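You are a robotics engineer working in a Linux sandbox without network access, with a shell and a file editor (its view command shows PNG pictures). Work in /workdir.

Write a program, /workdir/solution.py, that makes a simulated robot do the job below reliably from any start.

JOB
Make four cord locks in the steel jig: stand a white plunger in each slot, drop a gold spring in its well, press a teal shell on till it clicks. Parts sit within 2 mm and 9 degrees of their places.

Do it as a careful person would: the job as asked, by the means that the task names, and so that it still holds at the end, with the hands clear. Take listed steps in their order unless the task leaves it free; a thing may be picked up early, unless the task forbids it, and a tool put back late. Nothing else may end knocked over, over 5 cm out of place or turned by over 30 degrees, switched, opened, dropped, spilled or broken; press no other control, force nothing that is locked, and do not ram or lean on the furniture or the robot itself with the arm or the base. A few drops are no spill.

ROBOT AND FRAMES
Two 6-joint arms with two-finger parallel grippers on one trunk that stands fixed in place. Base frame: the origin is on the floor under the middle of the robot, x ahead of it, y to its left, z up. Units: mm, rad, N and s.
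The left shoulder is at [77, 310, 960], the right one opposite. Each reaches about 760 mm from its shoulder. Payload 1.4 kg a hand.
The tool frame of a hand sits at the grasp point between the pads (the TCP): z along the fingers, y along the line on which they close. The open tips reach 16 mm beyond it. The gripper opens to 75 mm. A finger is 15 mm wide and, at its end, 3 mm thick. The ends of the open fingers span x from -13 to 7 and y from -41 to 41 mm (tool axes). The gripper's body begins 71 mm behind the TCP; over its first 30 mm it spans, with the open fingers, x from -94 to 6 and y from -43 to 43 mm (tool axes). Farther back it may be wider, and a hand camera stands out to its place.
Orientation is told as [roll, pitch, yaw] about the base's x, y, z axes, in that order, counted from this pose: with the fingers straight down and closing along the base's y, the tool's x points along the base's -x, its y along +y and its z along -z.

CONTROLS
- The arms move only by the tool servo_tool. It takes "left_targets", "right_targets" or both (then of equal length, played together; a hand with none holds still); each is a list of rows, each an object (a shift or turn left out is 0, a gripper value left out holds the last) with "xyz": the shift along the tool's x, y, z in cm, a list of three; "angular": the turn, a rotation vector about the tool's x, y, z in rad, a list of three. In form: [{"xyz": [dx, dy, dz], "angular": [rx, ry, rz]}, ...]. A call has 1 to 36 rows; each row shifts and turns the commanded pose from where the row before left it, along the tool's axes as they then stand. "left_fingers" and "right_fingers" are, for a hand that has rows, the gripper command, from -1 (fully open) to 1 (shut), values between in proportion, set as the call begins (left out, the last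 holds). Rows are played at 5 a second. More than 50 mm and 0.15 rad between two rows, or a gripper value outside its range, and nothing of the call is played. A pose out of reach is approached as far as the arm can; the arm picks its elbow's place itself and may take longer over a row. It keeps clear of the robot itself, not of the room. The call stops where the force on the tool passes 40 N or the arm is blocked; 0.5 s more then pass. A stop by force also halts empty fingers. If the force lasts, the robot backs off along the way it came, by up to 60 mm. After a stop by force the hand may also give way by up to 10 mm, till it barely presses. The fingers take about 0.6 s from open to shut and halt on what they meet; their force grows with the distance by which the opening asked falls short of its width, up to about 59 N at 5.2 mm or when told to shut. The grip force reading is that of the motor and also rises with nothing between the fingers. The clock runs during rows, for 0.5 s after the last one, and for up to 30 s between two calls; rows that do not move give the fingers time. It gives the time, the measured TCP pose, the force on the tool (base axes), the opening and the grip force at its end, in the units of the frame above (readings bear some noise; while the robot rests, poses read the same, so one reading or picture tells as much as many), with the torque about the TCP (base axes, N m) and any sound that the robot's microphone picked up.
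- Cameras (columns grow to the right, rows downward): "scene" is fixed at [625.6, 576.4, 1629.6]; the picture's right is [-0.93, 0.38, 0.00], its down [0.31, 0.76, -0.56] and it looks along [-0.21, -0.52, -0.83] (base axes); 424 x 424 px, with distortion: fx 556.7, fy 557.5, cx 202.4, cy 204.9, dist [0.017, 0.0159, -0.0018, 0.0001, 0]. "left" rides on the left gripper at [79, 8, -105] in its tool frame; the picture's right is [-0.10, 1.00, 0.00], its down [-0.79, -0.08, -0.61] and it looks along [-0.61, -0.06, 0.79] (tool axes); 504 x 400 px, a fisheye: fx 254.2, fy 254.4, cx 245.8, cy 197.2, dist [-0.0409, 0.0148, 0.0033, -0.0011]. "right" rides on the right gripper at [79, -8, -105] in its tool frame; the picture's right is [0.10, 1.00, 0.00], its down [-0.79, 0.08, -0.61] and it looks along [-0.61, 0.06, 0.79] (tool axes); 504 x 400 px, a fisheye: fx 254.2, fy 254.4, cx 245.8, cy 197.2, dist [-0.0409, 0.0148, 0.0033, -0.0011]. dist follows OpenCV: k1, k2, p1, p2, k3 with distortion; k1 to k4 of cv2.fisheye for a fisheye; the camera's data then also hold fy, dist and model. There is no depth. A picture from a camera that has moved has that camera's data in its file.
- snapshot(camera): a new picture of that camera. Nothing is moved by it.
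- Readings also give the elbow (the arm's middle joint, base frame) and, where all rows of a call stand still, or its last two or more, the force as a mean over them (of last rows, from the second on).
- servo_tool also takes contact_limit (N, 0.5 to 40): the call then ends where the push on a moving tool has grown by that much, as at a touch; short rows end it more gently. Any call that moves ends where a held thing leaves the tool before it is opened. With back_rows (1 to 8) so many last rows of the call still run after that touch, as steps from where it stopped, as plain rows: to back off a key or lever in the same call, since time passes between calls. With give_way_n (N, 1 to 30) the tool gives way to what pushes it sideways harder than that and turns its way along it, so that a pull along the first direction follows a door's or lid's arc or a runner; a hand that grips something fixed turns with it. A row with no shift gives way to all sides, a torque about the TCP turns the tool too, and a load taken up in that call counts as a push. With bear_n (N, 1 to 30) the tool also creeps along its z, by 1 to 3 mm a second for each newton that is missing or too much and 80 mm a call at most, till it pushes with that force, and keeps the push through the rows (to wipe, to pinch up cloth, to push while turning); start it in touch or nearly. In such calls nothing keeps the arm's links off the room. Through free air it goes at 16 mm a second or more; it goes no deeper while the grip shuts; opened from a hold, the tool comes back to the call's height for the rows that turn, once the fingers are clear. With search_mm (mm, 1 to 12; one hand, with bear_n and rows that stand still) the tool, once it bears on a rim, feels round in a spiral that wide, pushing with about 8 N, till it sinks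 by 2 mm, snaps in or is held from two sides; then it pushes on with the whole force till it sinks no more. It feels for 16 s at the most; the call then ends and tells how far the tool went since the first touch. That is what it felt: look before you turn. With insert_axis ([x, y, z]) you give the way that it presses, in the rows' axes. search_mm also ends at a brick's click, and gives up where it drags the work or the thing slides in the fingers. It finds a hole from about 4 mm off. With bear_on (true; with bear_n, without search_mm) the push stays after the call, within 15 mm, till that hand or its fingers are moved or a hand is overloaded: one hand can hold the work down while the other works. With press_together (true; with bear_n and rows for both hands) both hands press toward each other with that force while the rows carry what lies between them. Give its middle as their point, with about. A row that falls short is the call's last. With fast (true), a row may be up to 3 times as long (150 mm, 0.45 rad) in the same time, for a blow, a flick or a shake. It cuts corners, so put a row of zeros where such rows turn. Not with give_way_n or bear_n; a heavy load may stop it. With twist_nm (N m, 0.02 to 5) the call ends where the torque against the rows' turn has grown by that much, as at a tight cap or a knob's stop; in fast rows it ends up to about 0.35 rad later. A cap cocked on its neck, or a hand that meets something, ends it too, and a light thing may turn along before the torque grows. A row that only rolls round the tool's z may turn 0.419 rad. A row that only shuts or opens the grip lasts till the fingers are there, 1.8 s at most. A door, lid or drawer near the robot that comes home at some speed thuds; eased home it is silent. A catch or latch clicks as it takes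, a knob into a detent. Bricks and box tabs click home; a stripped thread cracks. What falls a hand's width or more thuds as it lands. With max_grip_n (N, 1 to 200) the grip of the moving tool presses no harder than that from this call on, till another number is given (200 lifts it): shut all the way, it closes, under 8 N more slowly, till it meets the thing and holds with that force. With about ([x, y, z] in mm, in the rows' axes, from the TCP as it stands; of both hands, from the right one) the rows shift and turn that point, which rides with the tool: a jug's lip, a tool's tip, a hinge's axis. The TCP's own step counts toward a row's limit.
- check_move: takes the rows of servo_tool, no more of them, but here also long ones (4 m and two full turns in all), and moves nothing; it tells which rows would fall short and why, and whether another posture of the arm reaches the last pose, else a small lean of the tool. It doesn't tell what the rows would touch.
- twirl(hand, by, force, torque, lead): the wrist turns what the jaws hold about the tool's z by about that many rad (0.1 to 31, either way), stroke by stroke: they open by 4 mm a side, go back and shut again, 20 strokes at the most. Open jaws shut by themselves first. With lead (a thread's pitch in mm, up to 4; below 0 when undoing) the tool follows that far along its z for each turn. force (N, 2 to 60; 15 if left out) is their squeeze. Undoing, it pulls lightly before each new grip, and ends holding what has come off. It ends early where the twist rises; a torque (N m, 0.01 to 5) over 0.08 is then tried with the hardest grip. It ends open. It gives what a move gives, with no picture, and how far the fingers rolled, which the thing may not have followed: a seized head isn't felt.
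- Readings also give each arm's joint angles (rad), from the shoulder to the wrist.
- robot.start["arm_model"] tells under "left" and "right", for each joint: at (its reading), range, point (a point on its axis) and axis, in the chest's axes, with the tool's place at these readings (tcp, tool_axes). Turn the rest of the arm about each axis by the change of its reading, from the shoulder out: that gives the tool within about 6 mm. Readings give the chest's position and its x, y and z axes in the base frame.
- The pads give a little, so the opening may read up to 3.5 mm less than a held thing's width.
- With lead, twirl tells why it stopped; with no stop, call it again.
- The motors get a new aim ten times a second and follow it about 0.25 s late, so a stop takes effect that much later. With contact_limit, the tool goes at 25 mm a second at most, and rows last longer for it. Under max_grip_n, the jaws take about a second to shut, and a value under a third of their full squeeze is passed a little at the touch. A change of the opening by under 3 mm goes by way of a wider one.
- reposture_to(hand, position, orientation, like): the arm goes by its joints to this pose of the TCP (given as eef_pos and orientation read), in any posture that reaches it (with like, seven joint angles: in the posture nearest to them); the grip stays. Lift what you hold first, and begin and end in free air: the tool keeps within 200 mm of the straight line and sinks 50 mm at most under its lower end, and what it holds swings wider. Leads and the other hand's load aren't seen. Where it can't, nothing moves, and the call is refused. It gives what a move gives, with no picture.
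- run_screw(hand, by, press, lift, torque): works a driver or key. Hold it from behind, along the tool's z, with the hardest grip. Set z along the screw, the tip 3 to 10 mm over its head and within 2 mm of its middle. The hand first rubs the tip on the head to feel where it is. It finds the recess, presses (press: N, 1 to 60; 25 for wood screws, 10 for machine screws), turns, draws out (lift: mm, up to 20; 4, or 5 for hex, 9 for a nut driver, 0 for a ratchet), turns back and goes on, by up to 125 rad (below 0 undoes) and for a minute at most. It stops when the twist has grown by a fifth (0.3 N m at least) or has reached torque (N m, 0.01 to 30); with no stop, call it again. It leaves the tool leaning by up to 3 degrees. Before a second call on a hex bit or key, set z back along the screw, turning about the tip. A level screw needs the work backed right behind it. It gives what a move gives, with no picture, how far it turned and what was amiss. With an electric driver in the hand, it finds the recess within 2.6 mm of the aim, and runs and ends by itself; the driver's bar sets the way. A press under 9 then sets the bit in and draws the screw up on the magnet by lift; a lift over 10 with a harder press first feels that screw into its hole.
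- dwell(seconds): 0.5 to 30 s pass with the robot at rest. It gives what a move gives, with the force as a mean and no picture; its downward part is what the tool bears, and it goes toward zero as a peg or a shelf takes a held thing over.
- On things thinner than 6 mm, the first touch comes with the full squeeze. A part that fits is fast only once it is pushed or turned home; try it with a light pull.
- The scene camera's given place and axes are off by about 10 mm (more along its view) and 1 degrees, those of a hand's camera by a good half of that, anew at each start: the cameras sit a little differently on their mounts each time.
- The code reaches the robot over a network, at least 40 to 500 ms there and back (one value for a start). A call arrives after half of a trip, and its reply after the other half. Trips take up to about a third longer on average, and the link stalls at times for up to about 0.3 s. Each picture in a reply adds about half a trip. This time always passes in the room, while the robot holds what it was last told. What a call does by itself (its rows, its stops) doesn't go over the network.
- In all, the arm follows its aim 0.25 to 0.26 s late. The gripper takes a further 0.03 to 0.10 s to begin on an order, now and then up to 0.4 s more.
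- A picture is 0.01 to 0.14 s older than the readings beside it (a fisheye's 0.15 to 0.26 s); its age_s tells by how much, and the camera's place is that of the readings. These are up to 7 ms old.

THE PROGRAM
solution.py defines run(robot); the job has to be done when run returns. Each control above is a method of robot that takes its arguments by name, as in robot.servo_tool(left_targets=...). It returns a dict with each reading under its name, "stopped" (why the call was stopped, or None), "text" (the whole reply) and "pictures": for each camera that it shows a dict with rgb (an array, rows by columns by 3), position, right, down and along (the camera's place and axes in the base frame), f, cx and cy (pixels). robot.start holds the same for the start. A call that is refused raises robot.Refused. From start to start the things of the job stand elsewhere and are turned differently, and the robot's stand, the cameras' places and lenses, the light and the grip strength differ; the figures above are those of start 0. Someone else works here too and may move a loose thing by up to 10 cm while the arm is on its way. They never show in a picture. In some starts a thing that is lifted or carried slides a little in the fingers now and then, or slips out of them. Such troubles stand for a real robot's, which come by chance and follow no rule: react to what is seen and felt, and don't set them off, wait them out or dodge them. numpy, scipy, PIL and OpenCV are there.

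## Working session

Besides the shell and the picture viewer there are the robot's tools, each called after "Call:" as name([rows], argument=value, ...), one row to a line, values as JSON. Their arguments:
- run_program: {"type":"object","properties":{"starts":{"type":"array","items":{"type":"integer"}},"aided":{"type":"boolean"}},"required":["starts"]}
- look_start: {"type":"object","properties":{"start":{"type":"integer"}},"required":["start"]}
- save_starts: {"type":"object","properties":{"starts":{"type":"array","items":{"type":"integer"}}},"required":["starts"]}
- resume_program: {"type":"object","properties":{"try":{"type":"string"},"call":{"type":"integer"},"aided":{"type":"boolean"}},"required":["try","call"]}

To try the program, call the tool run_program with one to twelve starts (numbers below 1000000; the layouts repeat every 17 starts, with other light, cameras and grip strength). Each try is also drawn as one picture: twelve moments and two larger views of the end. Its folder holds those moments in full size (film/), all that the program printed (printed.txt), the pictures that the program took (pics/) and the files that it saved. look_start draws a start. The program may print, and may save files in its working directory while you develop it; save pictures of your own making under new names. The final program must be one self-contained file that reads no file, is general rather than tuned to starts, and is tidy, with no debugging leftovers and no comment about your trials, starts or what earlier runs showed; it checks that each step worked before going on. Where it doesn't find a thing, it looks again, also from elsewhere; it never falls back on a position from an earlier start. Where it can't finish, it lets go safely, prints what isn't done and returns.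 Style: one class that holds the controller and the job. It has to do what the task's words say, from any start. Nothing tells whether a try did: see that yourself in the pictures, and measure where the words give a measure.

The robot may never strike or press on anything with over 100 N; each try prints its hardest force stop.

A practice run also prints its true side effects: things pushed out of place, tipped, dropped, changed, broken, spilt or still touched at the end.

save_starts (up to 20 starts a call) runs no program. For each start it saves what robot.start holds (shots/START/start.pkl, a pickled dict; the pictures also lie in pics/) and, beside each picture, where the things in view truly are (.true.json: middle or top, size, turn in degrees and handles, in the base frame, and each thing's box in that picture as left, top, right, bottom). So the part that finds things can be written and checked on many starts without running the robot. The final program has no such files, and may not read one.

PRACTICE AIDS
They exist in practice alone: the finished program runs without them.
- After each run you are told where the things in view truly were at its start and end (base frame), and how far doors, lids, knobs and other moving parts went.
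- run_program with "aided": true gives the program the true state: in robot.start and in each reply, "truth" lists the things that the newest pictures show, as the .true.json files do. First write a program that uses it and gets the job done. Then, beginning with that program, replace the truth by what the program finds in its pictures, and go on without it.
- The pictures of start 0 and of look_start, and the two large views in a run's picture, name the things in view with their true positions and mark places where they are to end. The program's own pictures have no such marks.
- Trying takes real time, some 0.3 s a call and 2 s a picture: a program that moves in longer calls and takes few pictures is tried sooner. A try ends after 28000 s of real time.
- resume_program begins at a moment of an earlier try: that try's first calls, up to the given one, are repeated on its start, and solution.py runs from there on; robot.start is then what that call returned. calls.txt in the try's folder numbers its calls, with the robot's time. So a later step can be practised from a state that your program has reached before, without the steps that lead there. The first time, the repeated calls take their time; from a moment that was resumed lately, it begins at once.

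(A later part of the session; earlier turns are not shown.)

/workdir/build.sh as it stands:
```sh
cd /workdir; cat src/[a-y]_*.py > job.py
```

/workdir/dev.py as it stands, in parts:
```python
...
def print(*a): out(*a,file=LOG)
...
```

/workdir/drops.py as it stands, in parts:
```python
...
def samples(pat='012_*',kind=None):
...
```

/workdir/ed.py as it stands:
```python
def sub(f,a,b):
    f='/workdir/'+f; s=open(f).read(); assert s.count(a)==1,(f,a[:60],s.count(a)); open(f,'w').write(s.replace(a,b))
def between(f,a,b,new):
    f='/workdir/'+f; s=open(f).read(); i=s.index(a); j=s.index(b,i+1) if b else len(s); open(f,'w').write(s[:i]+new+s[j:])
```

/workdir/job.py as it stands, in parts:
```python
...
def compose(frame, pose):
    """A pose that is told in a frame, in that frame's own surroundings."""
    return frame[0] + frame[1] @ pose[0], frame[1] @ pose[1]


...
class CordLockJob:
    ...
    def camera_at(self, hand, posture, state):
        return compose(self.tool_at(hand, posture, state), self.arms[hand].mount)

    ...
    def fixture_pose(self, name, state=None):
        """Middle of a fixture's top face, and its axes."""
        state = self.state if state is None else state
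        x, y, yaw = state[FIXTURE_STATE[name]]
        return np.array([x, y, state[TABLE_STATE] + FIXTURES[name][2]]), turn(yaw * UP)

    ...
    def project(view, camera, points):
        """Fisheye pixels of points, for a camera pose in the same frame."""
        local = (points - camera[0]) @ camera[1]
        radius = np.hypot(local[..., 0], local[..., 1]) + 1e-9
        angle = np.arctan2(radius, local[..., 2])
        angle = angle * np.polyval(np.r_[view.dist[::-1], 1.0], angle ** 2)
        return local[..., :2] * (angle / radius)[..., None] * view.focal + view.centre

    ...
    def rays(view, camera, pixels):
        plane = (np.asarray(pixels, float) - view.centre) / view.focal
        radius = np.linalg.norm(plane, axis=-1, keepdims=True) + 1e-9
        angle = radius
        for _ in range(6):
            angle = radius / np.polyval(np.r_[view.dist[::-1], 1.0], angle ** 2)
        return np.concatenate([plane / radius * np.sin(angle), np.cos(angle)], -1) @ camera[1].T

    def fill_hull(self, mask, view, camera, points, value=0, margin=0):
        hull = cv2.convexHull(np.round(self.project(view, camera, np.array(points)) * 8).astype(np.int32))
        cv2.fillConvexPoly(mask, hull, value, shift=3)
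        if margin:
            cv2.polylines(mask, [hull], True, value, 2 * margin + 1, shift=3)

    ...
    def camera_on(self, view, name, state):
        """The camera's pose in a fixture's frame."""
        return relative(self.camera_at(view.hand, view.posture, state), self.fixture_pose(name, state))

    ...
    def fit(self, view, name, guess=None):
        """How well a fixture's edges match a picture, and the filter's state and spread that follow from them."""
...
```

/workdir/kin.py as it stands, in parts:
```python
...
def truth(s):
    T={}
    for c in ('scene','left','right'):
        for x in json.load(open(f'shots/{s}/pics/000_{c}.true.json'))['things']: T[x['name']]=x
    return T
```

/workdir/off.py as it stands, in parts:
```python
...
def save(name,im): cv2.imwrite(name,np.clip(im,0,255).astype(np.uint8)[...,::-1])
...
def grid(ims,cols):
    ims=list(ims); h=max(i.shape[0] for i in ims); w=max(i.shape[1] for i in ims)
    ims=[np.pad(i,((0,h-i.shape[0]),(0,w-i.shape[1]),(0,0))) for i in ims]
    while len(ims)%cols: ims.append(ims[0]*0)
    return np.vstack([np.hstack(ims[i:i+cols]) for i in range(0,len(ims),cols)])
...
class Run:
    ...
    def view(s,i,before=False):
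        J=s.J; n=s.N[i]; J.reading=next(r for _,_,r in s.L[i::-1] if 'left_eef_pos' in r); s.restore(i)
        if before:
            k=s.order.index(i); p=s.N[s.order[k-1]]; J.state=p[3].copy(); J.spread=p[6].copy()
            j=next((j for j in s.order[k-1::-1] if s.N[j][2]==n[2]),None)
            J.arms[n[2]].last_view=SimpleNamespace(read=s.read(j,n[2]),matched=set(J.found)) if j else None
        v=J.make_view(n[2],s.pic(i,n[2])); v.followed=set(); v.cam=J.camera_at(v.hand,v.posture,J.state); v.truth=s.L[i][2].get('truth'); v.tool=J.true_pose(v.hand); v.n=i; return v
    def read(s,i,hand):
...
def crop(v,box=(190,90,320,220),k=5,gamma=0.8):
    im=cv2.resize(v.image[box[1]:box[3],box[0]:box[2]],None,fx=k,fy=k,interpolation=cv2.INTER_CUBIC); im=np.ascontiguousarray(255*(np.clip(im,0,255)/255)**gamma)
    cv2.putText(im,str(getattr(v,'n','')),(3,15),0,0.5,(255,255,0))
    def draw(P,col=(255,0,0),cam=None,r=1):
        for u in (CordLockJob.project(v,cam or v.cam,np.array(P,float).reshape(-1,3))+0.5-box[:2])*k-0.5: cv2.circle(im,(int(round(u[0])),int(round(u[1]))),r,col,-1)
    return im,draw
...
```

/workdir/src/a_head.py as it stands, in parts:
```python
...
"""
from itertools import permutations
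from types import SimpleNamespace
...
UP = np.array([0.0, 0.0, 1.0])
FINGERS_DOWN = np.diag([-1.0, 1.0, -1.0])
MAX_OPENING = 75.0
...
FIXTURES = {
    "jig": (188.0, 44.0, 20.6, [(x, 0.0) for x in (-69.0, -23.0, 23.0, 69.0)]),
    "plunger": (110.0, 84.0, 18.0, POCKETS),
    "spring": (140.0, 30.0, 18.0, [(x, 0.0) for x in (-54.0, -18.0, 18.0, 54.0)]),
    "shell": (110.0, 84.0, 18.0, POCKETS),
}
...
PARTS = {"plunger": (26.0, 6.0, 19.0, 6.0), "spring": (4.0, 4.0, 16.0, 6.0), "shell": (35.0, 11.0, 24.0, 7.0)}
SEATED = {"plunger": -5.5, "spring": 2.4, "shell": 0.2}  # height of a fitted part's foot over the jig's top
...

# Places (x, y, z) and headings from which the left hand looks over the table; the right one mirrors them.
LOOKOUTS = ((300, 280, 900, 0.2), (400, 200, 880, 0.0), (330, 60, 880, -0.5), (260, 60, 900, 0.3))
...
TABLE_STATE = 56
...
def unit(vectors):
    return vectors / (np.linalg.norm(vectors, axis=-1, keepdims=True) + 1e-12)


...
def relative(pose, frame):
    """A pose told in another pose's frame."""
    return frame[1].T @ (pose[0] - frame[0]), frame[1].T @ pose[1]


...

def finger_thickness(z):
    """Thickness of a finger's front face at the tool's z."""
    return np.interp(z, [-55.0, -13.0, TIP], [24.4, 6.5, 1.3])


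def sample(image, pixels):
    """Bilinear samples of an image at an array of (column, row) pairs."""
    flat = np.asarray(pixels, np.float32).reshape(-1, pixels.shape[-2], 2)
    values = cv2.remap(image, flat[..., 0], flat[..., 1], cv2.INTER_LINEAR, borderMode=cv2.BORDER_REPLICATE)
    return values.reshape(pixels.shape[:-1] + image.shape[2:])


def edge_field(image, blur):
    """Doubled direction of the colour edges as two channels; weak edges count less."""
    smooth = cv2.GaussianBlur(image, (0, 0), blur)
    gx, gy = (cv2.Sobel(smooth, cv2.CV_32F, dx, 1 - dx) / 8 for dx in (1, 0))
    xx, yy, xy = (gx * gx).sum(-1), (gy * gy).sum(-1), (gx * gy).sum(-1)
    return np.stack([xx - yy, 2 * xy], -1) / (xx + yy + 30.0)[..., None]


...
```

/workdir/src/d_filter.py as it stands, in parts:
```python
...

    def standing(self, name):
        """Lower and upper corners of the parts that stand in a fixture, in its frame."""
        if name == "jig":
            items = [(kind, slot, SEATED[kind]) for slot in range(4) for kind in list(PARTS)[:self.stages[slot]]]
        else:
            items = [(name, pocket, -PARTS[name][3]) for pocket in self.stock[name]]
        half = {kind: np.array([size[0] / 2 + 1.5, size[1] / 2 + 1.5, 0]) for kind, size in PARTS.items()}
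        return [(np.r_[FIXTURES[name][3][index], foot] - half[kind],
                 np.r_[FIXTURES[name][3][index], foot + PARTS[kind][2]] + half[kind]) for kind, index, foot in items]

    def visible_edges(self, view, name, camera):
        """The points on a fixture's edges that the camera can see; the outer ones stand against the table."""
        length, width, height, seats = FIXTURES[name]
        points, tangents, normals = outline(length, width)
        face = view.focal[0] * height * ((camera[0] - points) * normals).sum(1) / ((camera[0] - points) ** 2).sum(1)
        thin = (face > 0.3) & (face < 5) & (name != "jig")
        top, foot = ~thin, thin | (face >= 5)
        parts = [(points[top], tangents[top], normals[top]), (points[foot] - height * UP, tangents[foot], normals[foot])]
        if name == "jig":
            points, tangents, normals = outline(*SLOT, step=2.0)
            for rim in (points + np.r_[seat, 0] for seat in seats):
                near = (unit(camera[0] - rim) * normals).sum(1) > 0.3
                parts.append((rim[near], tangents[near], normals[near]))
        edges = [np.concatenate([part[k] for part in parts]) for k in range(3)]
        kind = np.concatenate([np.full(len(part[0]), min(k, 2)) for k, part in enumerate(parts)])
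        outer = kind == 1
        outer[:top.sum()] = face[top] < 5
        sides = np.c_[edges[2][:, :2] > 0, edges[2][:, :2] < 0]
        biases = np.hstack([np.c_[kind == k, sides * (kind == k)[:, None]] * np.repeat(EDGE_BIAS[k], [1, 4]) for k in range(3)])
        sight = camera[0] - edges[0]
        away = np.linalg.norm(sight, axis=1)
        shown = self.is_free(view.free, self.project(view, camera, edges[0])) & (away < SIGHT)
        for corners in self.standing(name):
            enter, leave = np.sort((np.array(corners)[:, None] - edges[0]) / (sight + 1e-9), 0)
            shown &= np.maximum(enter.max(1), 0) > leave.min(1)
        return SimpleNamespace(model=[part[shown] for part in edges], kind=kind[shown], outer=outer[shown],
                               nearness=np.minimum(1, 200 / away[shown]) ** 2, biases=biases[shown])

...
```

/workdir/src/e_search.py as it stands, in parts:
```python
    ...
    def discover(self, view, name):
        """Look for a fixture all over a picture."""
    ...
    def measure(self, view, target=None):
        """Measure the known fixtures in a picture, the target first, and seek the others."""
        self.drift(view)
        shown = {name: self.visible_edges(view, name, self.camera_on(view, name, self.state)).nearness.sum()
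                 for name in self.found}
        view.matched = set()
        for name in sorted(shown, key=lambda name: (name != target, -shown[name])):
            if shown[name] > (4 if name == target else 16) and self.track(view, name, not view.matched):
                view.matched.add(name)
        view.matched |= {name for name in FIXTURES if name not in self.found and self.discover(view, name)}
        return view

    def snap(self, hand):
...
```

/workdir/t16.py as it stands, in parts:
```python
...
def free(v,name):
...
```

View /workdir/pics/m1.png

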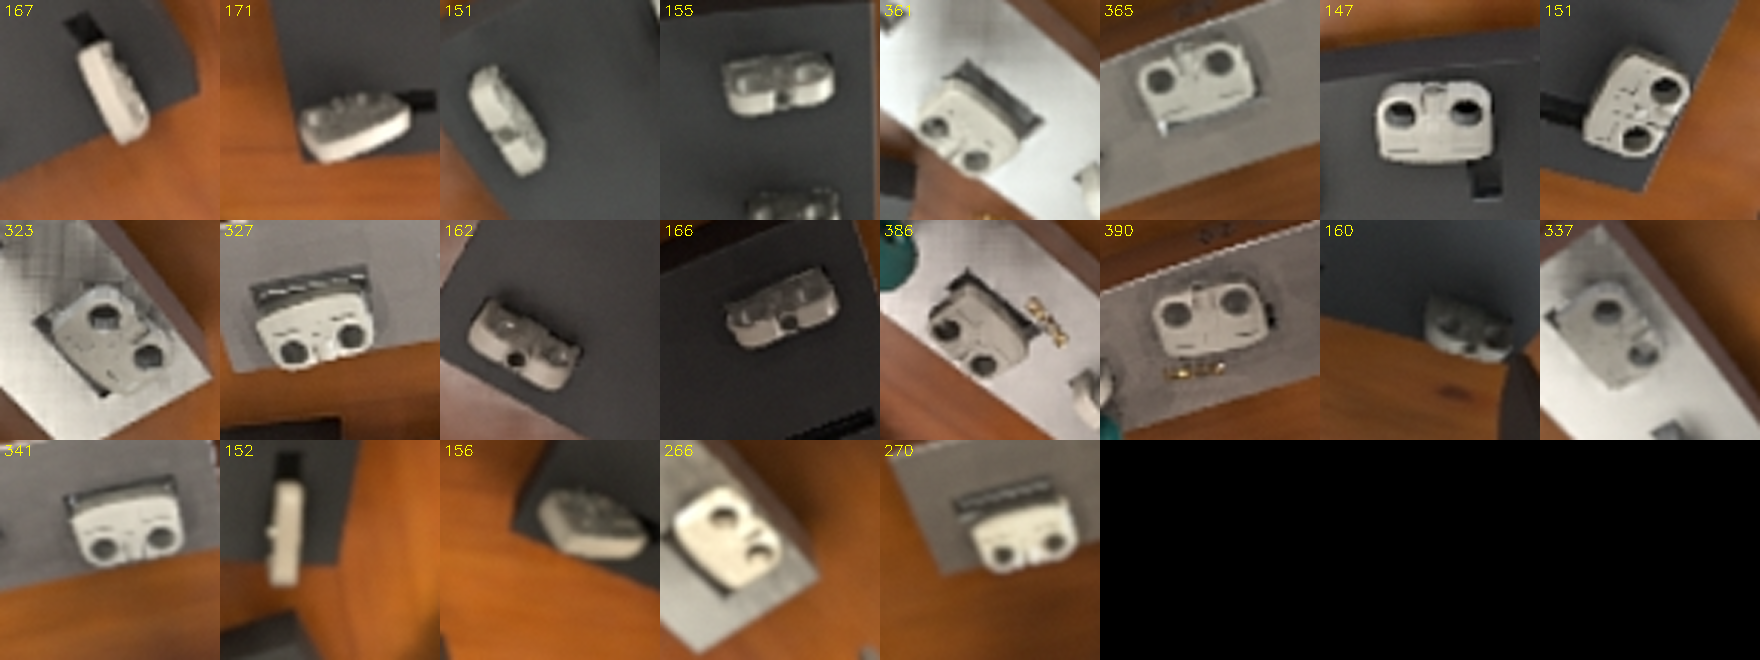

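View /workdir/pics/m.png

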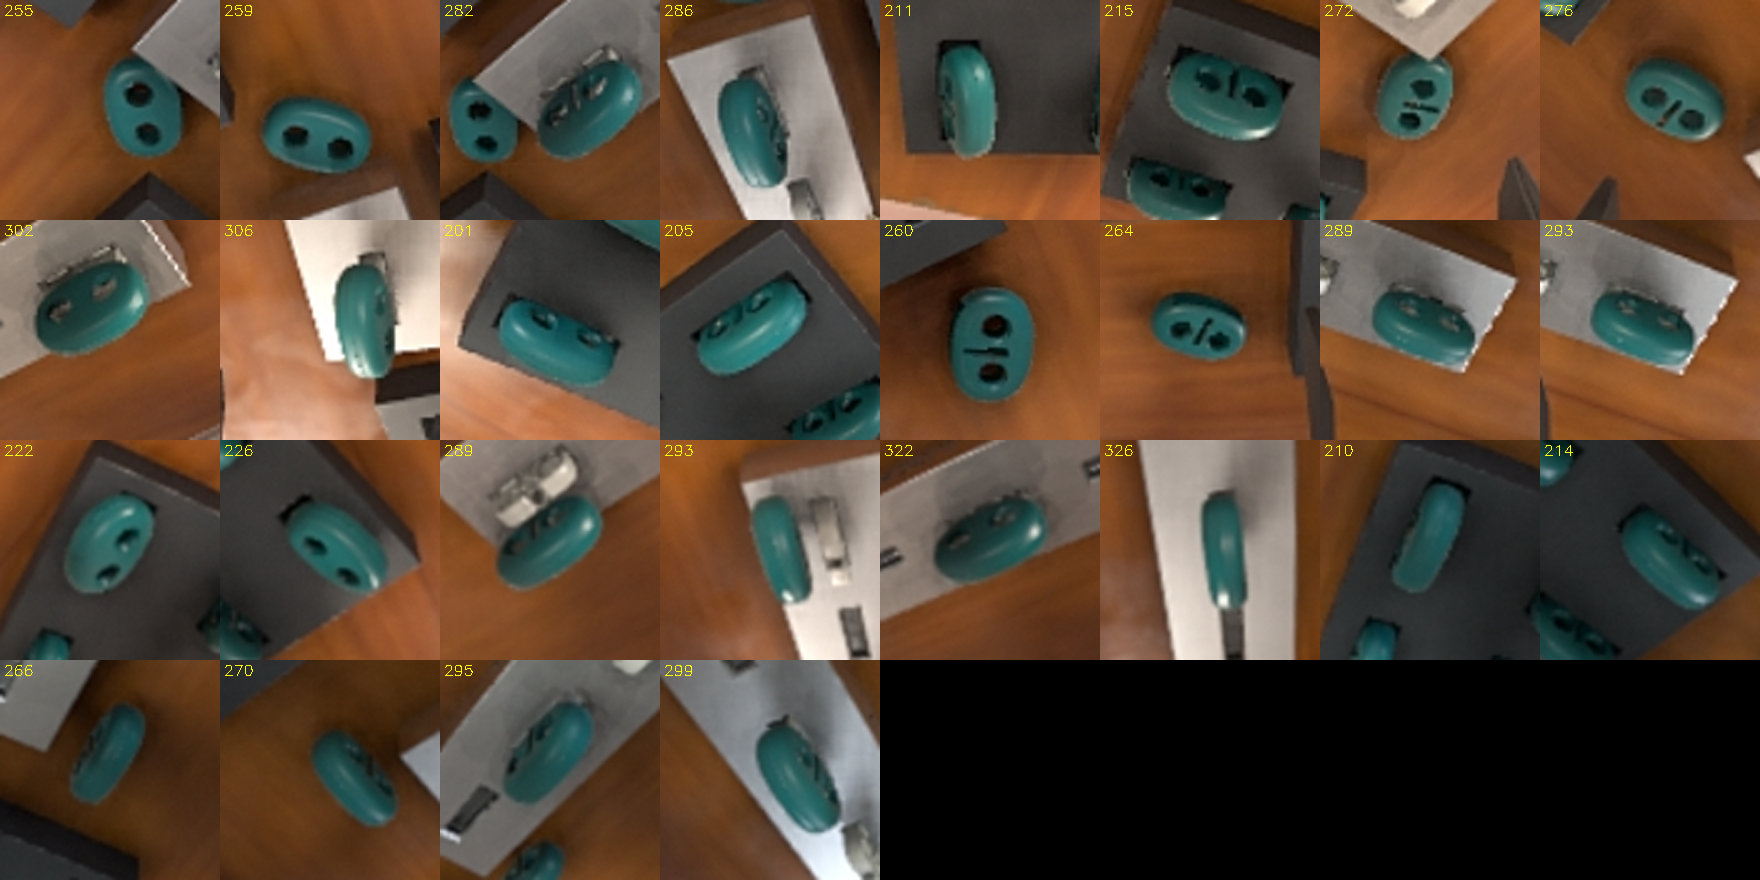

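```bash
cd /workdir; cat > src/e2_loose.py <<'E'
    # ---------------------------------------------------------------- finding loose parts

    def cast(self, camera, rays):
        """How far rays go until they meet the table or a fixture, and a number for each face that they meet."""
        depth = (self.state[TABLE_STATE] - camera[0][2]) / np.minimum(rays[..., 2], -0.01)
        face = np.zeros(depth.shape, np.uint8)
        for k, (name, size) in enumerate(FIXTURES.items()):
            pose = self.fixture_pose(name)
            corners = np.array([[-0.5, -0.5, -1.0], [0.5, 0.5, 0.0]]) * size[:3] - relative(camera, pose)[0]
            low, high = (corner / (rays @ pose[1] + 1e-9) for corner in corners)
            enter, leave = np.minimum(low, high), np.maximum(low, high).min(-1)
            hit = (0 < enter.max(-1)) & (enter.max(-1) < np.minimum(leave, depth))
            depth[hit], face[hit] = enter[hit].max(-1), 1 + 3 * k + enter[hit].argmax(-1)
        return depth, face

    @staticmethod
    def backdrop(image, face, free):
        """The smooth colour of each face, without the small things on it."""
        small, result = image[::4, ::4], image.copy()
        for number in np.unique(face):
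            inside = cv2.erode(np.uint8(face == number) & free, None)[::4, ::4, None] > 0
            if inside.sum() > 3:
                smooth = np.median(small[inside[..., 0]], 0)
                for scale, blur in ((0.5, 8.0), (0.2, 6.0), (0.1, 4.0), (0.07, 3.0)):
                    weight = np.float32(inside / (1 + ((small - smooth) ** 2).sum(-1, keepdims=True) / scale ** 2) ** 2)
                    sums = cv2.GaussianBlur(np.dstack([weight * small, weight]), (0, 0), blur)
                    smooth = (sums[..., :3] + 1e-4 * smooth) / (sums[..., 3:] + 1e-4)
                result[face == number] = cv2.resize(smooth, image.shape[1::-1])[face == number]
        return result

    def evidence(self, view, name):
        """Per pixel: how like the part it is, whether it counts, its depth, brightness and edge direction."""
        camera = self.camera_at(view.hand, view.posture, self.state)
        pixels = np.moveaxis(np.indices(view.free.shape)[::-1], 0, -1)
        depth, face = self.cast(camera, self.rays(view, camera, pixels))
        image = cv2.GaussianBlur(view.image, (0, 0), 0.7)
        near = (view.free > 0) & (depth < 1.5 * (camera[0][2] - self.state[TABLE_STATE]))
        grey = np.median(image[near & (face > 0)], 0) + 1 if (near & (face > 0)).sum() > 300 else np.ones(3)
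        image = np.float32(image * grey.mean() / grey)
        table, tones = np.median(image[near & (face == 0)], 0), np.log(image + 20)
        red, green, blue = np.moveaxis(image, -1, 0)
        if name == "shell":
            like = (np.minimum(green, 1.2 * blue) - red) / (green + 25) / 0.2 - 0.4
        elif name == "spring":
            yellow = np.float32(image @ unit(np.cross([1, 1, 1], table)) / (green + 60) * (red > 0.9 * green))
            usual = cv2.medianBlur(np.uint8(np.clip(128 + 800 * yellow, 0, 255)), 21) / 800 - 0.16
            like = (yellow - np.maximum(usual, -0.005)) / 0.05 - 0.15
        else:
            behind = self.backdrop(tones, face, view.free)
            step = np.linalg.norm(tones - behind, axis=-1)
            pale = np.clip((0.6 - np.ptp(tones, axis=-1)) / 0.2, 0, 1)
            lit = np.clip((tones - np.minimum(behind, np.log(table.mean() + 20))).mean(-1) / 0.1, 0, 1)
            like = np.clip((step - 0.08) / 0.25, 0, 1) * pale * lit
        counts = view.free.copy()
        for fixture in ("jig", name):
            for kind, corners in self.standing(fixture):
                if kind == name:
                    self.fill_hull(counts, view, relative(camera, self.fixture_pose(fixture)), list(product(*zip(*corners))))
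        layers = np.dstack([np.clip(like, 0, 1), counts, depth, tones.mean(-1), edge_field(view.image, 0.8)])
        return SimpleNamespace(view=view, camera=camera, layers=np.float32(layers))

E
python3 - <<'E'
from ed import *
sub('src/a_head.py','from itertools import permutations','from itertools import permutations, product')
between('src/d_filter.py','    def standing(','    def visible_edges(','''    def standing(self, name):
        """The parts that stand in a fixture: their kinds, and their lower and upper corners in its frame."""
        if name == "jig":
            items = [(kind, slot, SEATED[kind]) for slot in range(4) for kind in list(PARTS)[:self.stages[slot]]]
        else:
            items = [(name, pocket, -PARTS[name][3]) for pocket in self.stock[name]]
        return [(kind, np.r_[FIXTURES[name][3][index], foot] + BOX * np.add(PARTS[kind][:3], [3, 3, 0]))
                for kind, index, foot in items]

''')
sub('src/d_filter.py','''        for corners in self.standing(name):
            enter, leave = np.sort((np.array(corners)[:, None]''','''        for _, corners in self.standing(name):
            enter, leave = np.sort((corners[:, None]''')
sub('src/a_head.py','FINGERS_DOWN = np.diag','BOX = np.array([[-0.5, -0.5, 0.0], [0.5, 0.5, 1.0]])  # corners of a unit box that stands on the origin\nFINGERS_DOWN = np.diag')
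E
git mv 2>/dev/null; mv src/e2_loose.py src/e_z_loose.py; ls src; sh build.sh
cat > t21.py <<'E'
from drops import *
ims=[]; half=int(sys.argv[2])
for s in samples(kind=sys.argv[1]):
    if not s.truth: continue
    for i in s.ids[:4:int(sys.argv[3])]:
        v=s.R.view(i); t0=time.time(); e=s.R.J.evidence(v,s.name); u=np.clip(np.round(s.R.J.project(v,v.cam,s.truth[0])).astype(int),half,[504-half,400-half]); box=(u[0]-half,u[1]-half,u[0]+half,u[1]+half)
        a=crop(v,box,75/half,0.9)[0]; v.image=np.dstack([e.layers[...,0]*255]*2+[255-255*e.layers[...,1]]); ims.append(np.vstack([a,crop(v,box,75/half,1)[0]]))
print(time.time()-t0); save('pics/m.png',grid(ims,12))
E
python3 t21.py plunger 50 1
```

```text
a_head.py
b_core.py
c_vision.py
d_filter.py
e_search.py
e_z_loose.py
f_motion.py
g_plan.py
h_steps.py
0.2651989459991455
```

View /workdir/pics/m.png

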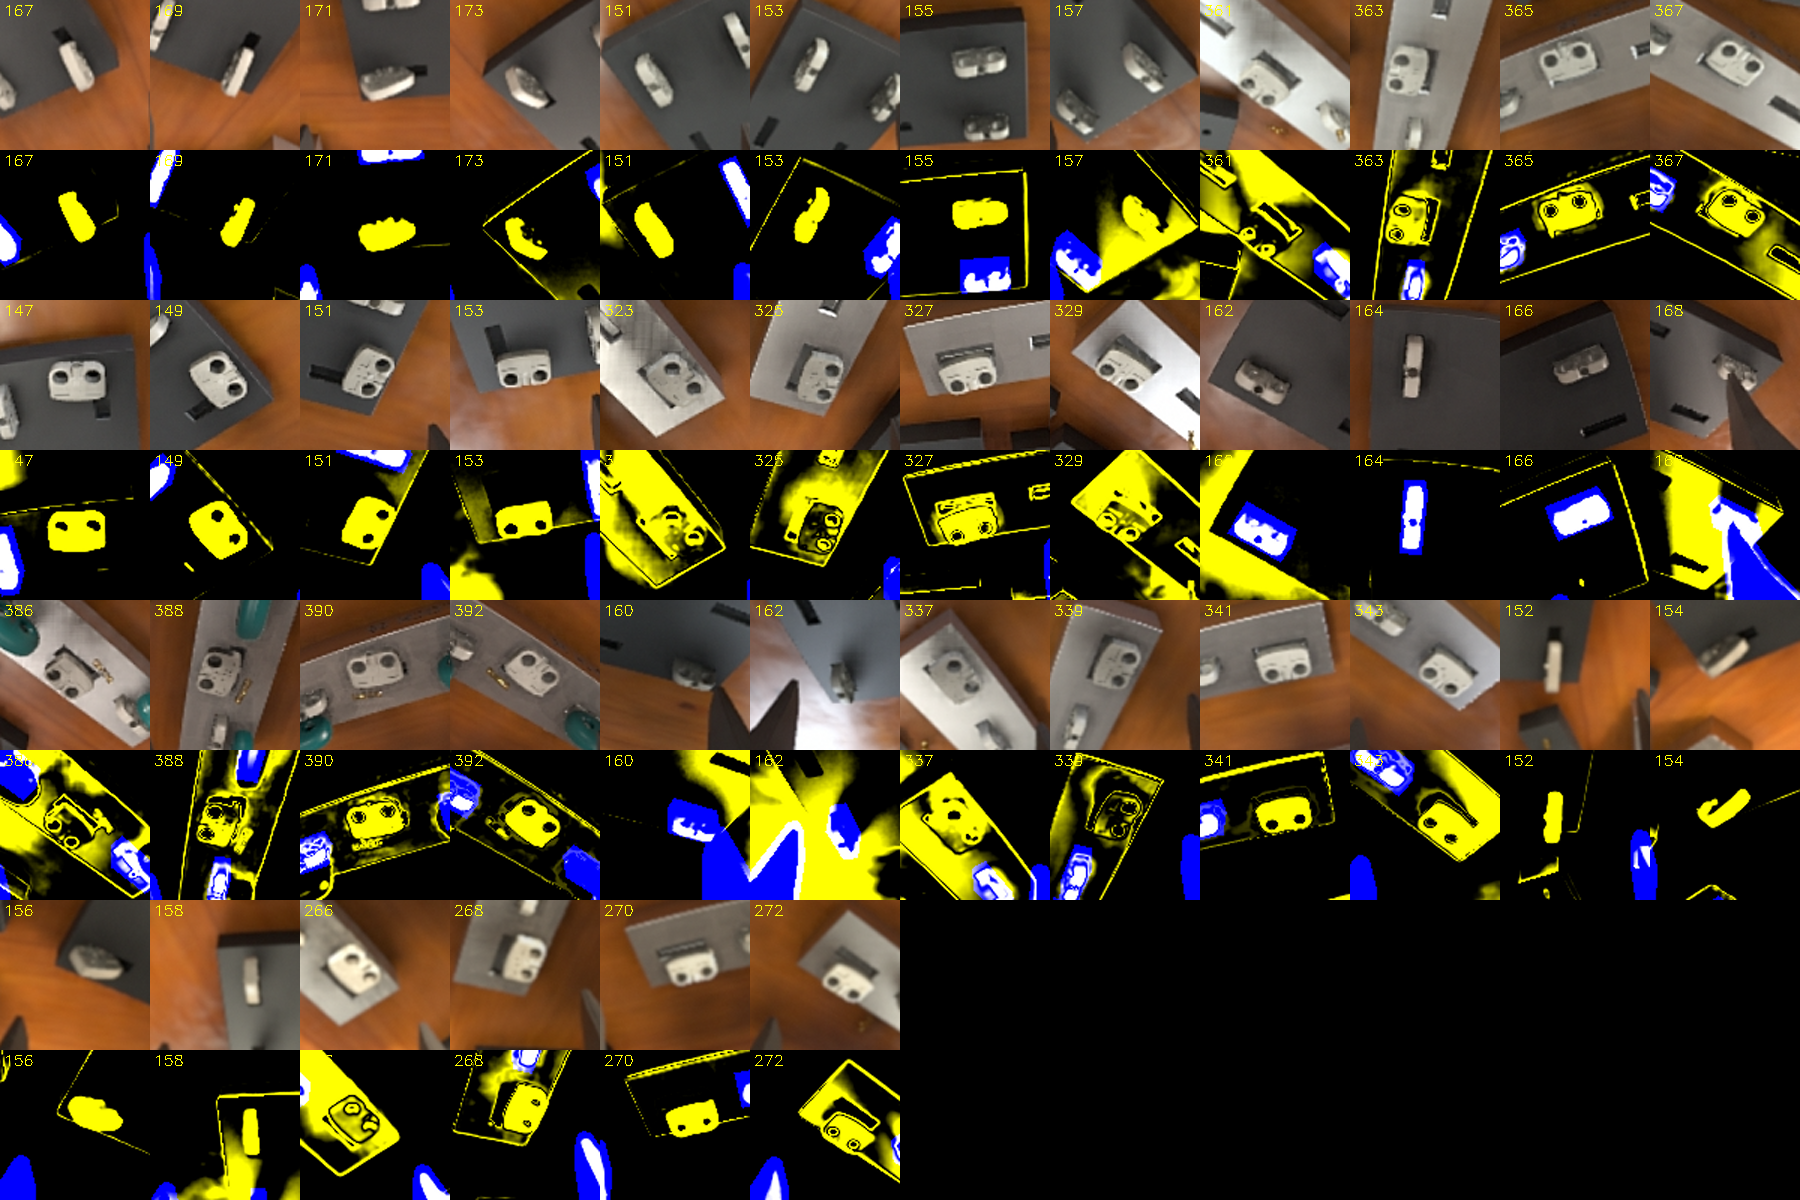

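```bash
cd /workdir; cat > src/e_z_loose.py <<'E'
    # ---------------------------------------------------------------- finding loose parts

    def cast(self, eye, rays):
        """How far rays go until they meet the table or a fixture, and whether it is a fixture."""
        depth = table = (self.state[TABLE_STATE] - eye[..., 2]) / np.minimum(rays[..., 2], -0.01)
        for name, size in FIXTURES.items():
            centre, axes = self.fixture_pose(name)
            low, high = ((corner - (eye - centre) @ axes) / (rays @ axes + 1e-9) for corner in (BOX - UP) * size[:3])
            enter, leave = np.minimum(low, high).max(-1), np.maximum(low, high).min(-1)
            depth = np.where((enter > 0) & (enter < np.minimum(leave, depth)), enter, depth)
        return depth, depth < table

    def level(self, points):
        """Height of the table or the fixture under these points."""
        return 2000 - self.cast(points * [1, 1, 0] + 2000 * UP, -UP)[0]

    def balance(self, view):
        """A picture's camera and depths, its colours with the fixtures made grey, and the table's colour."""
        camera = self.camera_at(view.hand, view.posture, self.state)
        rays = self.rays(view, camera, np.moveaxis(np.indices(view.free.shape)[::-1], 0, -1))
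        depth, fixture = self.cast(camera[0], rays)
        image, near = cv2.GaussianBlur(view.image, (0, 0), 0.7), (view.free > 0) & (rays[..., 2] < -0.5)
        if (fixture & near).sum() > 300:
            grey = np.median(image[fixture & near], 0) + 1
            image = np.float32(image * grey.mean() / grey)
        around = near & ~fixture & (cv2.dilate(np.uint8(fixture), np.ones((61, 61))) > 0)
        return camera, depth, image, np.median(image[around if around.sum() > 2000 else near], 0)

    def evidence(self, view, name):
        """Layers of a picture: how like the part a pixel is, whether it counts, its depth, tone and edge direction."""
        camera, depth, image, table = self.balance(view)
        tones, (red, green, blue) = np.log(image + 20), np.moveaxis(image, -1, 0)

        def usual(layer, size):
            low, span = layer.min(), np.ptp(layer) + 1e-6
            return low + cv2.medianBlur(np.uint8((layer - low) / span * 255 + 0.5), size) * span / 255

        if name == "shell":
            like = (np.minimum(green, 1.2 * blue) - red) / (green + 25) / 0.2 - 0.4
        elif name == "spring":
            yellow = image @ unit(np.cross([1, 1, 1], table)) / (green + 60) * (red > 0.9 * green)
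            like = (yellow - np.maximum(usual(yellow, 21), -0.005)) / 0.05 - 0.15
        else:
            white = tones.min(-1)
            like = np.minimum((white - usual(white, 61)) / 0.25 - 0.2, (0.6 - np.ptp(tones, axis=-1)) / 0.2)
        counts = view.free.copy()
        for fixture in ("jig", name):
            for kind, corners in self.standing(fixture):
                if kind == name:
                    self.fill_hull(counts, view, relative(camera, self.fixture_pose(fixture)), list(product(*corners.T)))
        layers = np.dstack([np.clip(like, 0, 1), counts, depth, tones.mean(-1), edge_field(view.image, 0.8)])
        return SimpleNamespace(view=view, camera=camera, layers=np.float32(layers))

    def read_layers(self, sight, points):
        """The layers at points in the room, with no count for points that a fixture hides, and their pixels."""
        pixels = self.project(sight.view, sight.camera, points)
        values = sample(sight.layers, pixels)
        values[..., 1] *= np.clip((values[..., 2] - np.linalg.norm(points - sight.camera[0], axis=-1) + 4) / 3, 0, 1)
        return values, pixels @ [1, 1j]

    def resemblance(self, sights, name, poses):
        """How well the pictures show a part at each of these poses (middle, then yaw, lean and spin)."""
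        ring, tangents, rounding, flat, marks = part_shape(name)
        axes, scores, weights = Rotation.from_euler("ZXY", poses[:, 3:]).as_matrix(), 0.0, 0.3
        for sight in sights:
            eye = unit(np.einsum("ni,nij->nj", sight.camera[0] - poses[:, :3], axes))
            normals = np.cross(eye[:, None] * np.copysign(1, eye[:, None, 1:2]), tangents)
            lengths, normals = np.linalg.norm(normals, axis=-1) + 0.1, unit(normals)
            rim = ring + flat * np.tanh(6 * normals) + rounding * normals
            local = np.hstack([0.5 * rim, rim - 1.2 * normals, rim, rim + 1.6 * normals,
                               np.tile(marks[:, 1:].reshape(-1, 3), (len(poses), 1, 1))])
            values, pixels = self.read_layers(sight, poses[:, None, :3] + local @ axes.transpose(0, 2, 1))
            rings, spots = np.split(values, [4 * len(ring)], 1)
            core, inner, edge, outer = np.split(rings, 4, 1)
            across = np.exp(2j * np.angle(np.subtract(*np.split(pixels[:, :4 * len(ring)], 4, 1)[1::2])))
            straight = edge[..., 4] * across.real + edge[..., 5] * across.imag
            weight = lengths / lengths.sum(1, keepdims=True) * np.minimum(inner[..., 1], edge[..., 1])
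            score = 0.4 * core[..., 0] + 0.6 * inner[..., 0] - 0.7 * outer[..., 0] * outer[..., 1] + EDGE_TRUST[name] * straight
            spots = spots.reshape(len(poses), len(marks), 5, 6)
            darker = np.tanh((np.sort(spots[:, :, 1:, 3])[..., 1] - spots[:, :, 0, 3]) / 0.25)
            facing = np.clip((eye @ marks[:, 0].T - 0.2) / 0.4, 0, 1) * spots[:, :, 0, 1]
            scores = scores + (weight * score).sum(1) + 0.2 * (facing * (darker - 0.3)).sum(1)
            weights = weights + 0.3 + 0.7 * weight.sum(1)
        return scores / (weights - 0.3)

    def refine(self, sights, name, poses, free, rounds, keep=12):
        """Improve the best of these poses by ever smaller random steps; the best pose and its score."""
        random = np.random.default_rng(0)
        for size in 0.72 ** np.arange(rounds + 1):
            scores = self.resemblance(sights, name, poses) - 0.15 * np.sin(2 * poses[:, 4]) ** 2
            best = poses[np.argsort(-scores)[:keep]]
            steps = random.normal(0, size * np.array(free), (30 * keep, 6)) * (random.random((30 * keep, 6)) < 0.7)
            poses = np.vstack([best, np.repeat(best, 30, 0) + steps])
        return scores.max(), best[0]

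    def candidates(self, sights, name, middle, radius):
        """Points about a place where all pictures show something like the part."""
        steps = np.arange(-radius, radius + 1, 2.0)
        ground = np.stack(np.broadcast_arrays(middle[0] + steps, middle[1] + steps[:, None], 0.0), -1)
        points = ground + (self.level(ground) + np.array([2.0, 6.0, 11.0, 16.0])[:, None, None])[..., None] * UP
        total, count = 0.0, 0.5
        for sight in sights:
            like, busy = sight.layers[..., 0], np.linalg.norm(sight.layers[..., 4:], axis=-1)
            blob = cv2.GaussianBlur((like if name != "plunger" else 0.5 * (like + busy)) * sight.layers[..., 1], (0, 0), PARTS[name][0] / 6 + 1)
            values = self.read_layers(SimpleNamespace(**{**vars(sight), "layers": np.dstack([blob, sight.layers[..., 1:3]])}), points)[0]
            total, count = total + np.sqrt(values[..., 0]) * values[..., 1], count + values[..., 1]
        score, points, found = (total / count).ravel(), points.reshape(-1, 3), []
        while len(found) < 8 and score.max() > 0.2:
            found.append(points[np.argmax(score)])
            score[np.linalg.norm((points - found[-1])[:, :2], axis=1) < 4 + PARTS[name][0] / 3] = 0
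        return found

    def locate(self, sights, name, seeds):
        """The score and the pose of the likeliest loose part about these points."""
        random, fits = np.random.default_rng(0), []
        for seed in seeds:
            poses = np.c_[random.normal(seed, 1 + PARTS[name][0] / 12, (1500, 3)), random.uniform(-np.pi, np.pi, (1500, 3))]
            poses[:, 4] = np.arange(1500) % 3 // 2 * np.pi / 2
            poses[::3, 5] = 0.0
            poses[2::3, 2] = self.level(poses[2::3, :3]) + PARTS[name][1] / 2
            fits += [self.refine(sights, name, poses[k::3], [2, 2, 2, 0.2, 0.05, 0.25], 2, keep=5) for k in range(3)]
        fits = sorted(fits, key=lambda fit: -fit[0])[:4]
        flips = [np.array([pose, pose + [0, 0, 0, 0, 0, np.pi]]) for _, pose in fits]
        return max((self.refine(sights, name, pose[None], [1.5, 1.5, 1.5, 0.15, 0.15, 0.25], 7, keep=8)
                    for pair in flips for pose in pair), key=lambda fit: fit[0], default=(0.0, None))

E
python3 - <<'E'
from ed import *
sub('src/a_head.py','''# Places (x, y, z) and headings''','''# How square a part's outline is, the radius of its rim, and its dark openings: for each the way that
# it faces, its middle, and two steps from there to the lighter material around it.
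SHAPES = {
    "plunger": (4.5, 0.7, [((0, y, 0), (x, 3 * y, 2.8), (4.6, 0, 0), (0, 0, 4.6)) for x in (-7.3, 7.3) for y in (-1, 1)]
                + [((0, 0, 1), (0, 0, 9.0), (4.5, 0, 0), (7, 0, 0))]),
    "spring": (2.0, 1.7, []),
    "shell": (2.6, 4.0, [((0, y, 0), (x, 5 * y, 0), (5.2, 0, 0), (0, 0, 5.2)) for x in (-7.3, 7.3) for y in (-1, 1)]
              + [((0, 0, -1), (x, 0, -11), (0, 4.8, 0), (4, 4.8, 0)) for x in (-6, 0, 6)]),
}
EDGE_TRUST = {"plunger": 0.9, "spring": 0.15, "shell": 0.4}  # how much a loose part's outline counts beside its colour

# Places (x, y, z) and headings''')
sub('src/a_head.py','''def finger_thickness(''','''@cache
def part_shape(name, count=20):
    """A part as a flat ring with tangents, widened by a ball and by a thickness, and the points of its openings."""
    (length, width, height, _), (squareness, rounding, openings) = PARTS[name], SHAPES[name]
    angles = np.linspace(0, 2 * np.pi, 2000)
    curve = np.c_[np.cos(angles), 0 * angles, np.sin(angles)]
    curve = np.sign(curve) * np.abs(curve) ** (2 / squareness) * (np.array([length, width, height]) / 2 - rounding)
    way = np.cumsum(np.linalg.norm(np.diff(curve, axis=0), axis=1))
    index = np.searchsorted(way, (np.arange(count) + 0.5) * way[-1] / count)
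    marks = [(facing, middle, *np.add(middle, steps), *np.subtract(middle, steps)) for facing, middle, *steps in openings]
    return (curve[index], unit(curve[index + 1] - curve[index]), rounding, np.array([0, width / 2 - rounding, 0]),
            np.reshape(marks, (-1, 6, 3)))


def finger_thickness(''')
sub('src/a_head.py','from itertools','from functools import cache\nfrom itertools')
E
sh build.sh
cat > t22.py <<'E'
from drops import *
def draw_part(d,name,pose,cam,col=(255,0,0)):
    ring,tg,r,flat,marks=part_shape(name); A=Rotation.from_euler('ZXY',pose[3:]).as_matrix(); eye=unit((cam[0]-pose[:3])@A); n=unit(np.cross(eye*np.copysign(1,eye[1]),tg))
    d(pose[:3]+(ring+flat*np.tanh(6*n)+r*n)@A.T,col,cam)
    if len(marks): d(pose[:3]+marks[marks[:,0]@eye>0.2,1]@A.T,(0,255,255),cam,2)
if __name__=='__main__':
  ims=[]; half=int(sys.argv[2])
  for s in samples(kind=sys.argv[1]):
    R=s.R; J=R.J; t0=time.time(); S=[]; V=[]
    for i in s.ids: v=R.view(i); V.append(v); S.append(J.evidence(v,s.name))
    seeds=J.candidates(S,s.name,s.point,50); sc,p=J.locate(S,s.name,seeds)
    if p is None: print(s.run,s.tag,'none'); continue
    A=Rotation.from_euler('ZXY',p[3:]).as_matrix()
    print(s.run,s.tag,s.ids[0],len(seeds),f'{sc:.2f}',p[:3].round(1),'z',round(p[2]-J.state[TABLE_STATE],1),'ang',np.degrees((p[3:]+np.pi)%(2*np.pi)-np.pi).round(),'tilt',np.degrees(np.arccos(A[2,2])).round(),'|',s.truth,f'{time.time()-t0:.0f}s')
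    for v,e in list(zip(V,S))[:4]:
        u=np.clip(np.round(J.project(v,v.cam,p[:3])).astype(int),half,[504-half,400-half]); im,d=crop(v,(u[0]-half,u[1]-half,u[0]+half,u[1]+half),78/half,0.9); draw_part(d,s.name,p,e.camera); ims.append(im)
  save('pics/m.png',grid(ims,12))
E
python3 t22.py plunger 32
```

```text
Traceback (most recent call last):
  File "/workdir/t22.py", line 11, in <module>
    seeds=J.candidates(S,s.name,s.point,50); sc,p=J.locate(S,s.name,seeds)
                                                  ~~~~~~~~^^^^^^^^^^^^^^^^
  File "/workdir/job.py", line 763, in locate
    return max((self.refine(sights, name, pose[None], [1.5, 1.5, 1.5, 0.15, 0.15, 0.25], 7, keep=8)
  File "/workdir/job.py", line 763, in <genexpr>
    return max((self.refine(sights, name, pose[None], [1.5, 1.5, 1.5, 0.15, 0.15, 0.25], 7, keep=8)
                ~~~~~~~~~~~^^^^^^^^^^^^^^^^^^^^^^^^^^^^^^^^^^^^^^^^^^^^^^^^^^^^^^^^^^^^^^^^^^^^^^^^
  File "/workdir/job.py", line 732, in refine
    poses = np.vstack([best, np.repeat(best, 30, 0) + steps])
                             ~~~~~~~~~~~~~~~~~~~~~~~^~~~~~~
ValueError: operands could not be broadcast together with shapes (30,6) (240,6) 
```

View /workdir/pics/m.png

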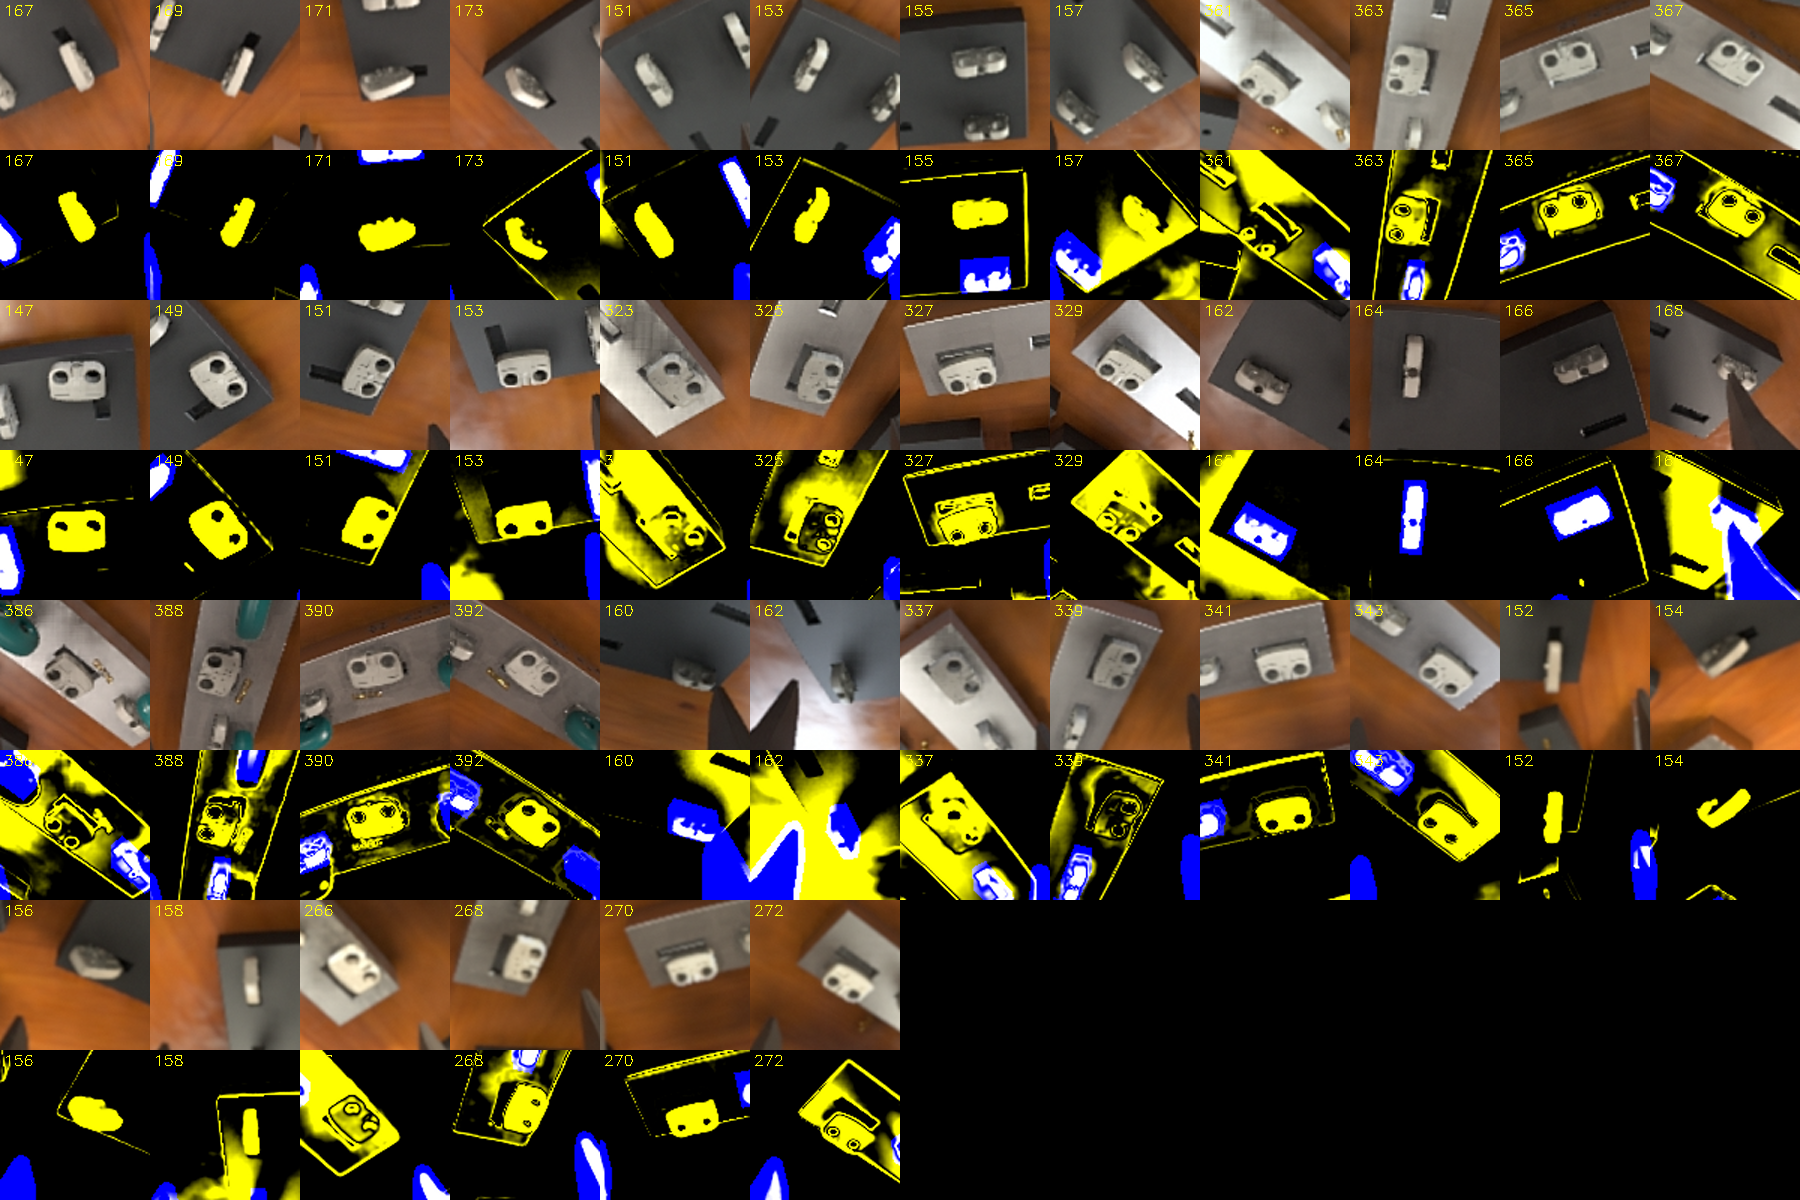

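```bash
cd /workdir; python3 - <<'E'
from ed import *
f='src/e_z_loose.py'
sub(f,'''            steps = random.normal(0, size * np.array(free), (30 * keep, 6)) * (random.random((30 * keep, 6)) < 0.7)
            poses = np.vstack([best, np.repeat(best, 30, 0) + steps])''','''            steps = random.normal(0, size * np.array(free), (30 * keep, 6)) * (random.random((30 * keep, 6)) < 0.7)
            poses = np.vstack([best, np.resize(best, steps.shape) + steps])''')
sub(f,'''    def balance(self, view):
        """A picture's camera and depths, its colours with the fixtures made grey, and the table's colour."""
        camera = self.camera_at(view.hand, view.posture, self.state)
''','''    def nearest_fixture(self, point):
        def gap(name):
            centre, axes = self.fixture_pose(name)
            return np.linalg.norm(np.maximum(np.abs((point - centre) @ axes)[:2] - np.divide(FIXTURES[name][:2], 2), 0))

        return min(FIXTURES, key=gap)

    def balance(self, view, anchor):
        """A picture's camera as told by a fixture, its depths, its colours with the fixtures grey, and the table's colour."""
        camera = compose(self.fixture_pose(anchor), self.camera_on(view, anchor, view.state))
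''')
sub(f,'def evidence(self, view, name):','def evidence(self, view, name, anchor):')
sub(f,'self.balance(view)','self.balance(view, anchor)')
sub('src/e_search.py','''self.discover(view, name)}
''','''self.discover(view, name)}
        view.state = self.state.copy()
''')
sub('off.py','v.followed=set();','v.followed=set(); v.state=J.state.copy();')
sub('t22.py',"for i in s.ids: v=R.view(i); V.append(v); S.append(J.evidence(v,s.name))","V=[R.view(i) for i in s.ids]; S=[J.evidence(v,s.name,J.nearest_fixture(s.point)) for v in V]")
E
sh build.sh; python3 t22.py plunger 32
```

```text
35 holder 167 8 1.53 [334.9 189.8 765.4] z 26.1 ang [  97.   -3. -151.] tilt 151.0 | (array([331., 183., 765.]), 97.0, 150) 3s
36 holder 151 8 1.56 [342.1 189.8 764.3] z 24.4 ang [96. -1. 13.] tilt 13.0 | (array([352., 188., 763.]), -84.0, 9) 3s
36 jig 361 8 1.38 [395.7 -32.  763.6] z 25.1 ang [109.  98. 155.] tilt 83.0 | (array([405., -32., 764.]), -93.0, 90) 2s
38 holder 147 8 1.97 [383.9 296.7 761.2] z 22.6 ang [ -13.   82. -170.] tilt 98.0 | (array([384., 300., 761.]), 176.0, 90) 2s
38 jig 323 8 1.53 [259.2 183.5 764.4] z 25.3 ang [ 87. 104.  12.] tilt 103.0 | (array([260., 186., 764.]), 99.0, 90) 2s
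41 holder 162 8 1.02 [346.4 122.3 761.8] z 22.5 ang [121.  96. -31.] tilt 95.0 | (array([295., 239., 762.]), -63.0, 0) 2s
41 jig 386 8 1.45 [353.7  17.9 765. ] z 25.2 ang [ 99.  95. 165.] tilt 85.0 | (array([358.,  16., 764.]), -97.0, 90) 2s
42 holder 160 8 1.00 [373.1  88.6 768.5] z 27.4 ang [ 99.  -6. 176.] tilt 173.0 | (array([438., 163., 762.]), -84.0, 0) 1s
42 jig 337 8 1.40 [464.4  16.2 767.3] z 25.5 ang [ 76. 100.  18.] tilt 99.0 | (array([472.,  10., 764.]), -91.0, 90) 3s
46 holder 152 8 1.47 [337.7 248.7 765.8] z 26.2 ang [  72.   -2. -150.] tilt 150.0 | (array([349., 240., 765.]), 74.0, 151) 3s
46 jig 266 8 1.86 [421.6  35.5 765.7] z 24.3 ang [-55.  82. 146.] tilt 96.0 | (array([426.,  24., 764.]), 91.0, 90) 3s
```

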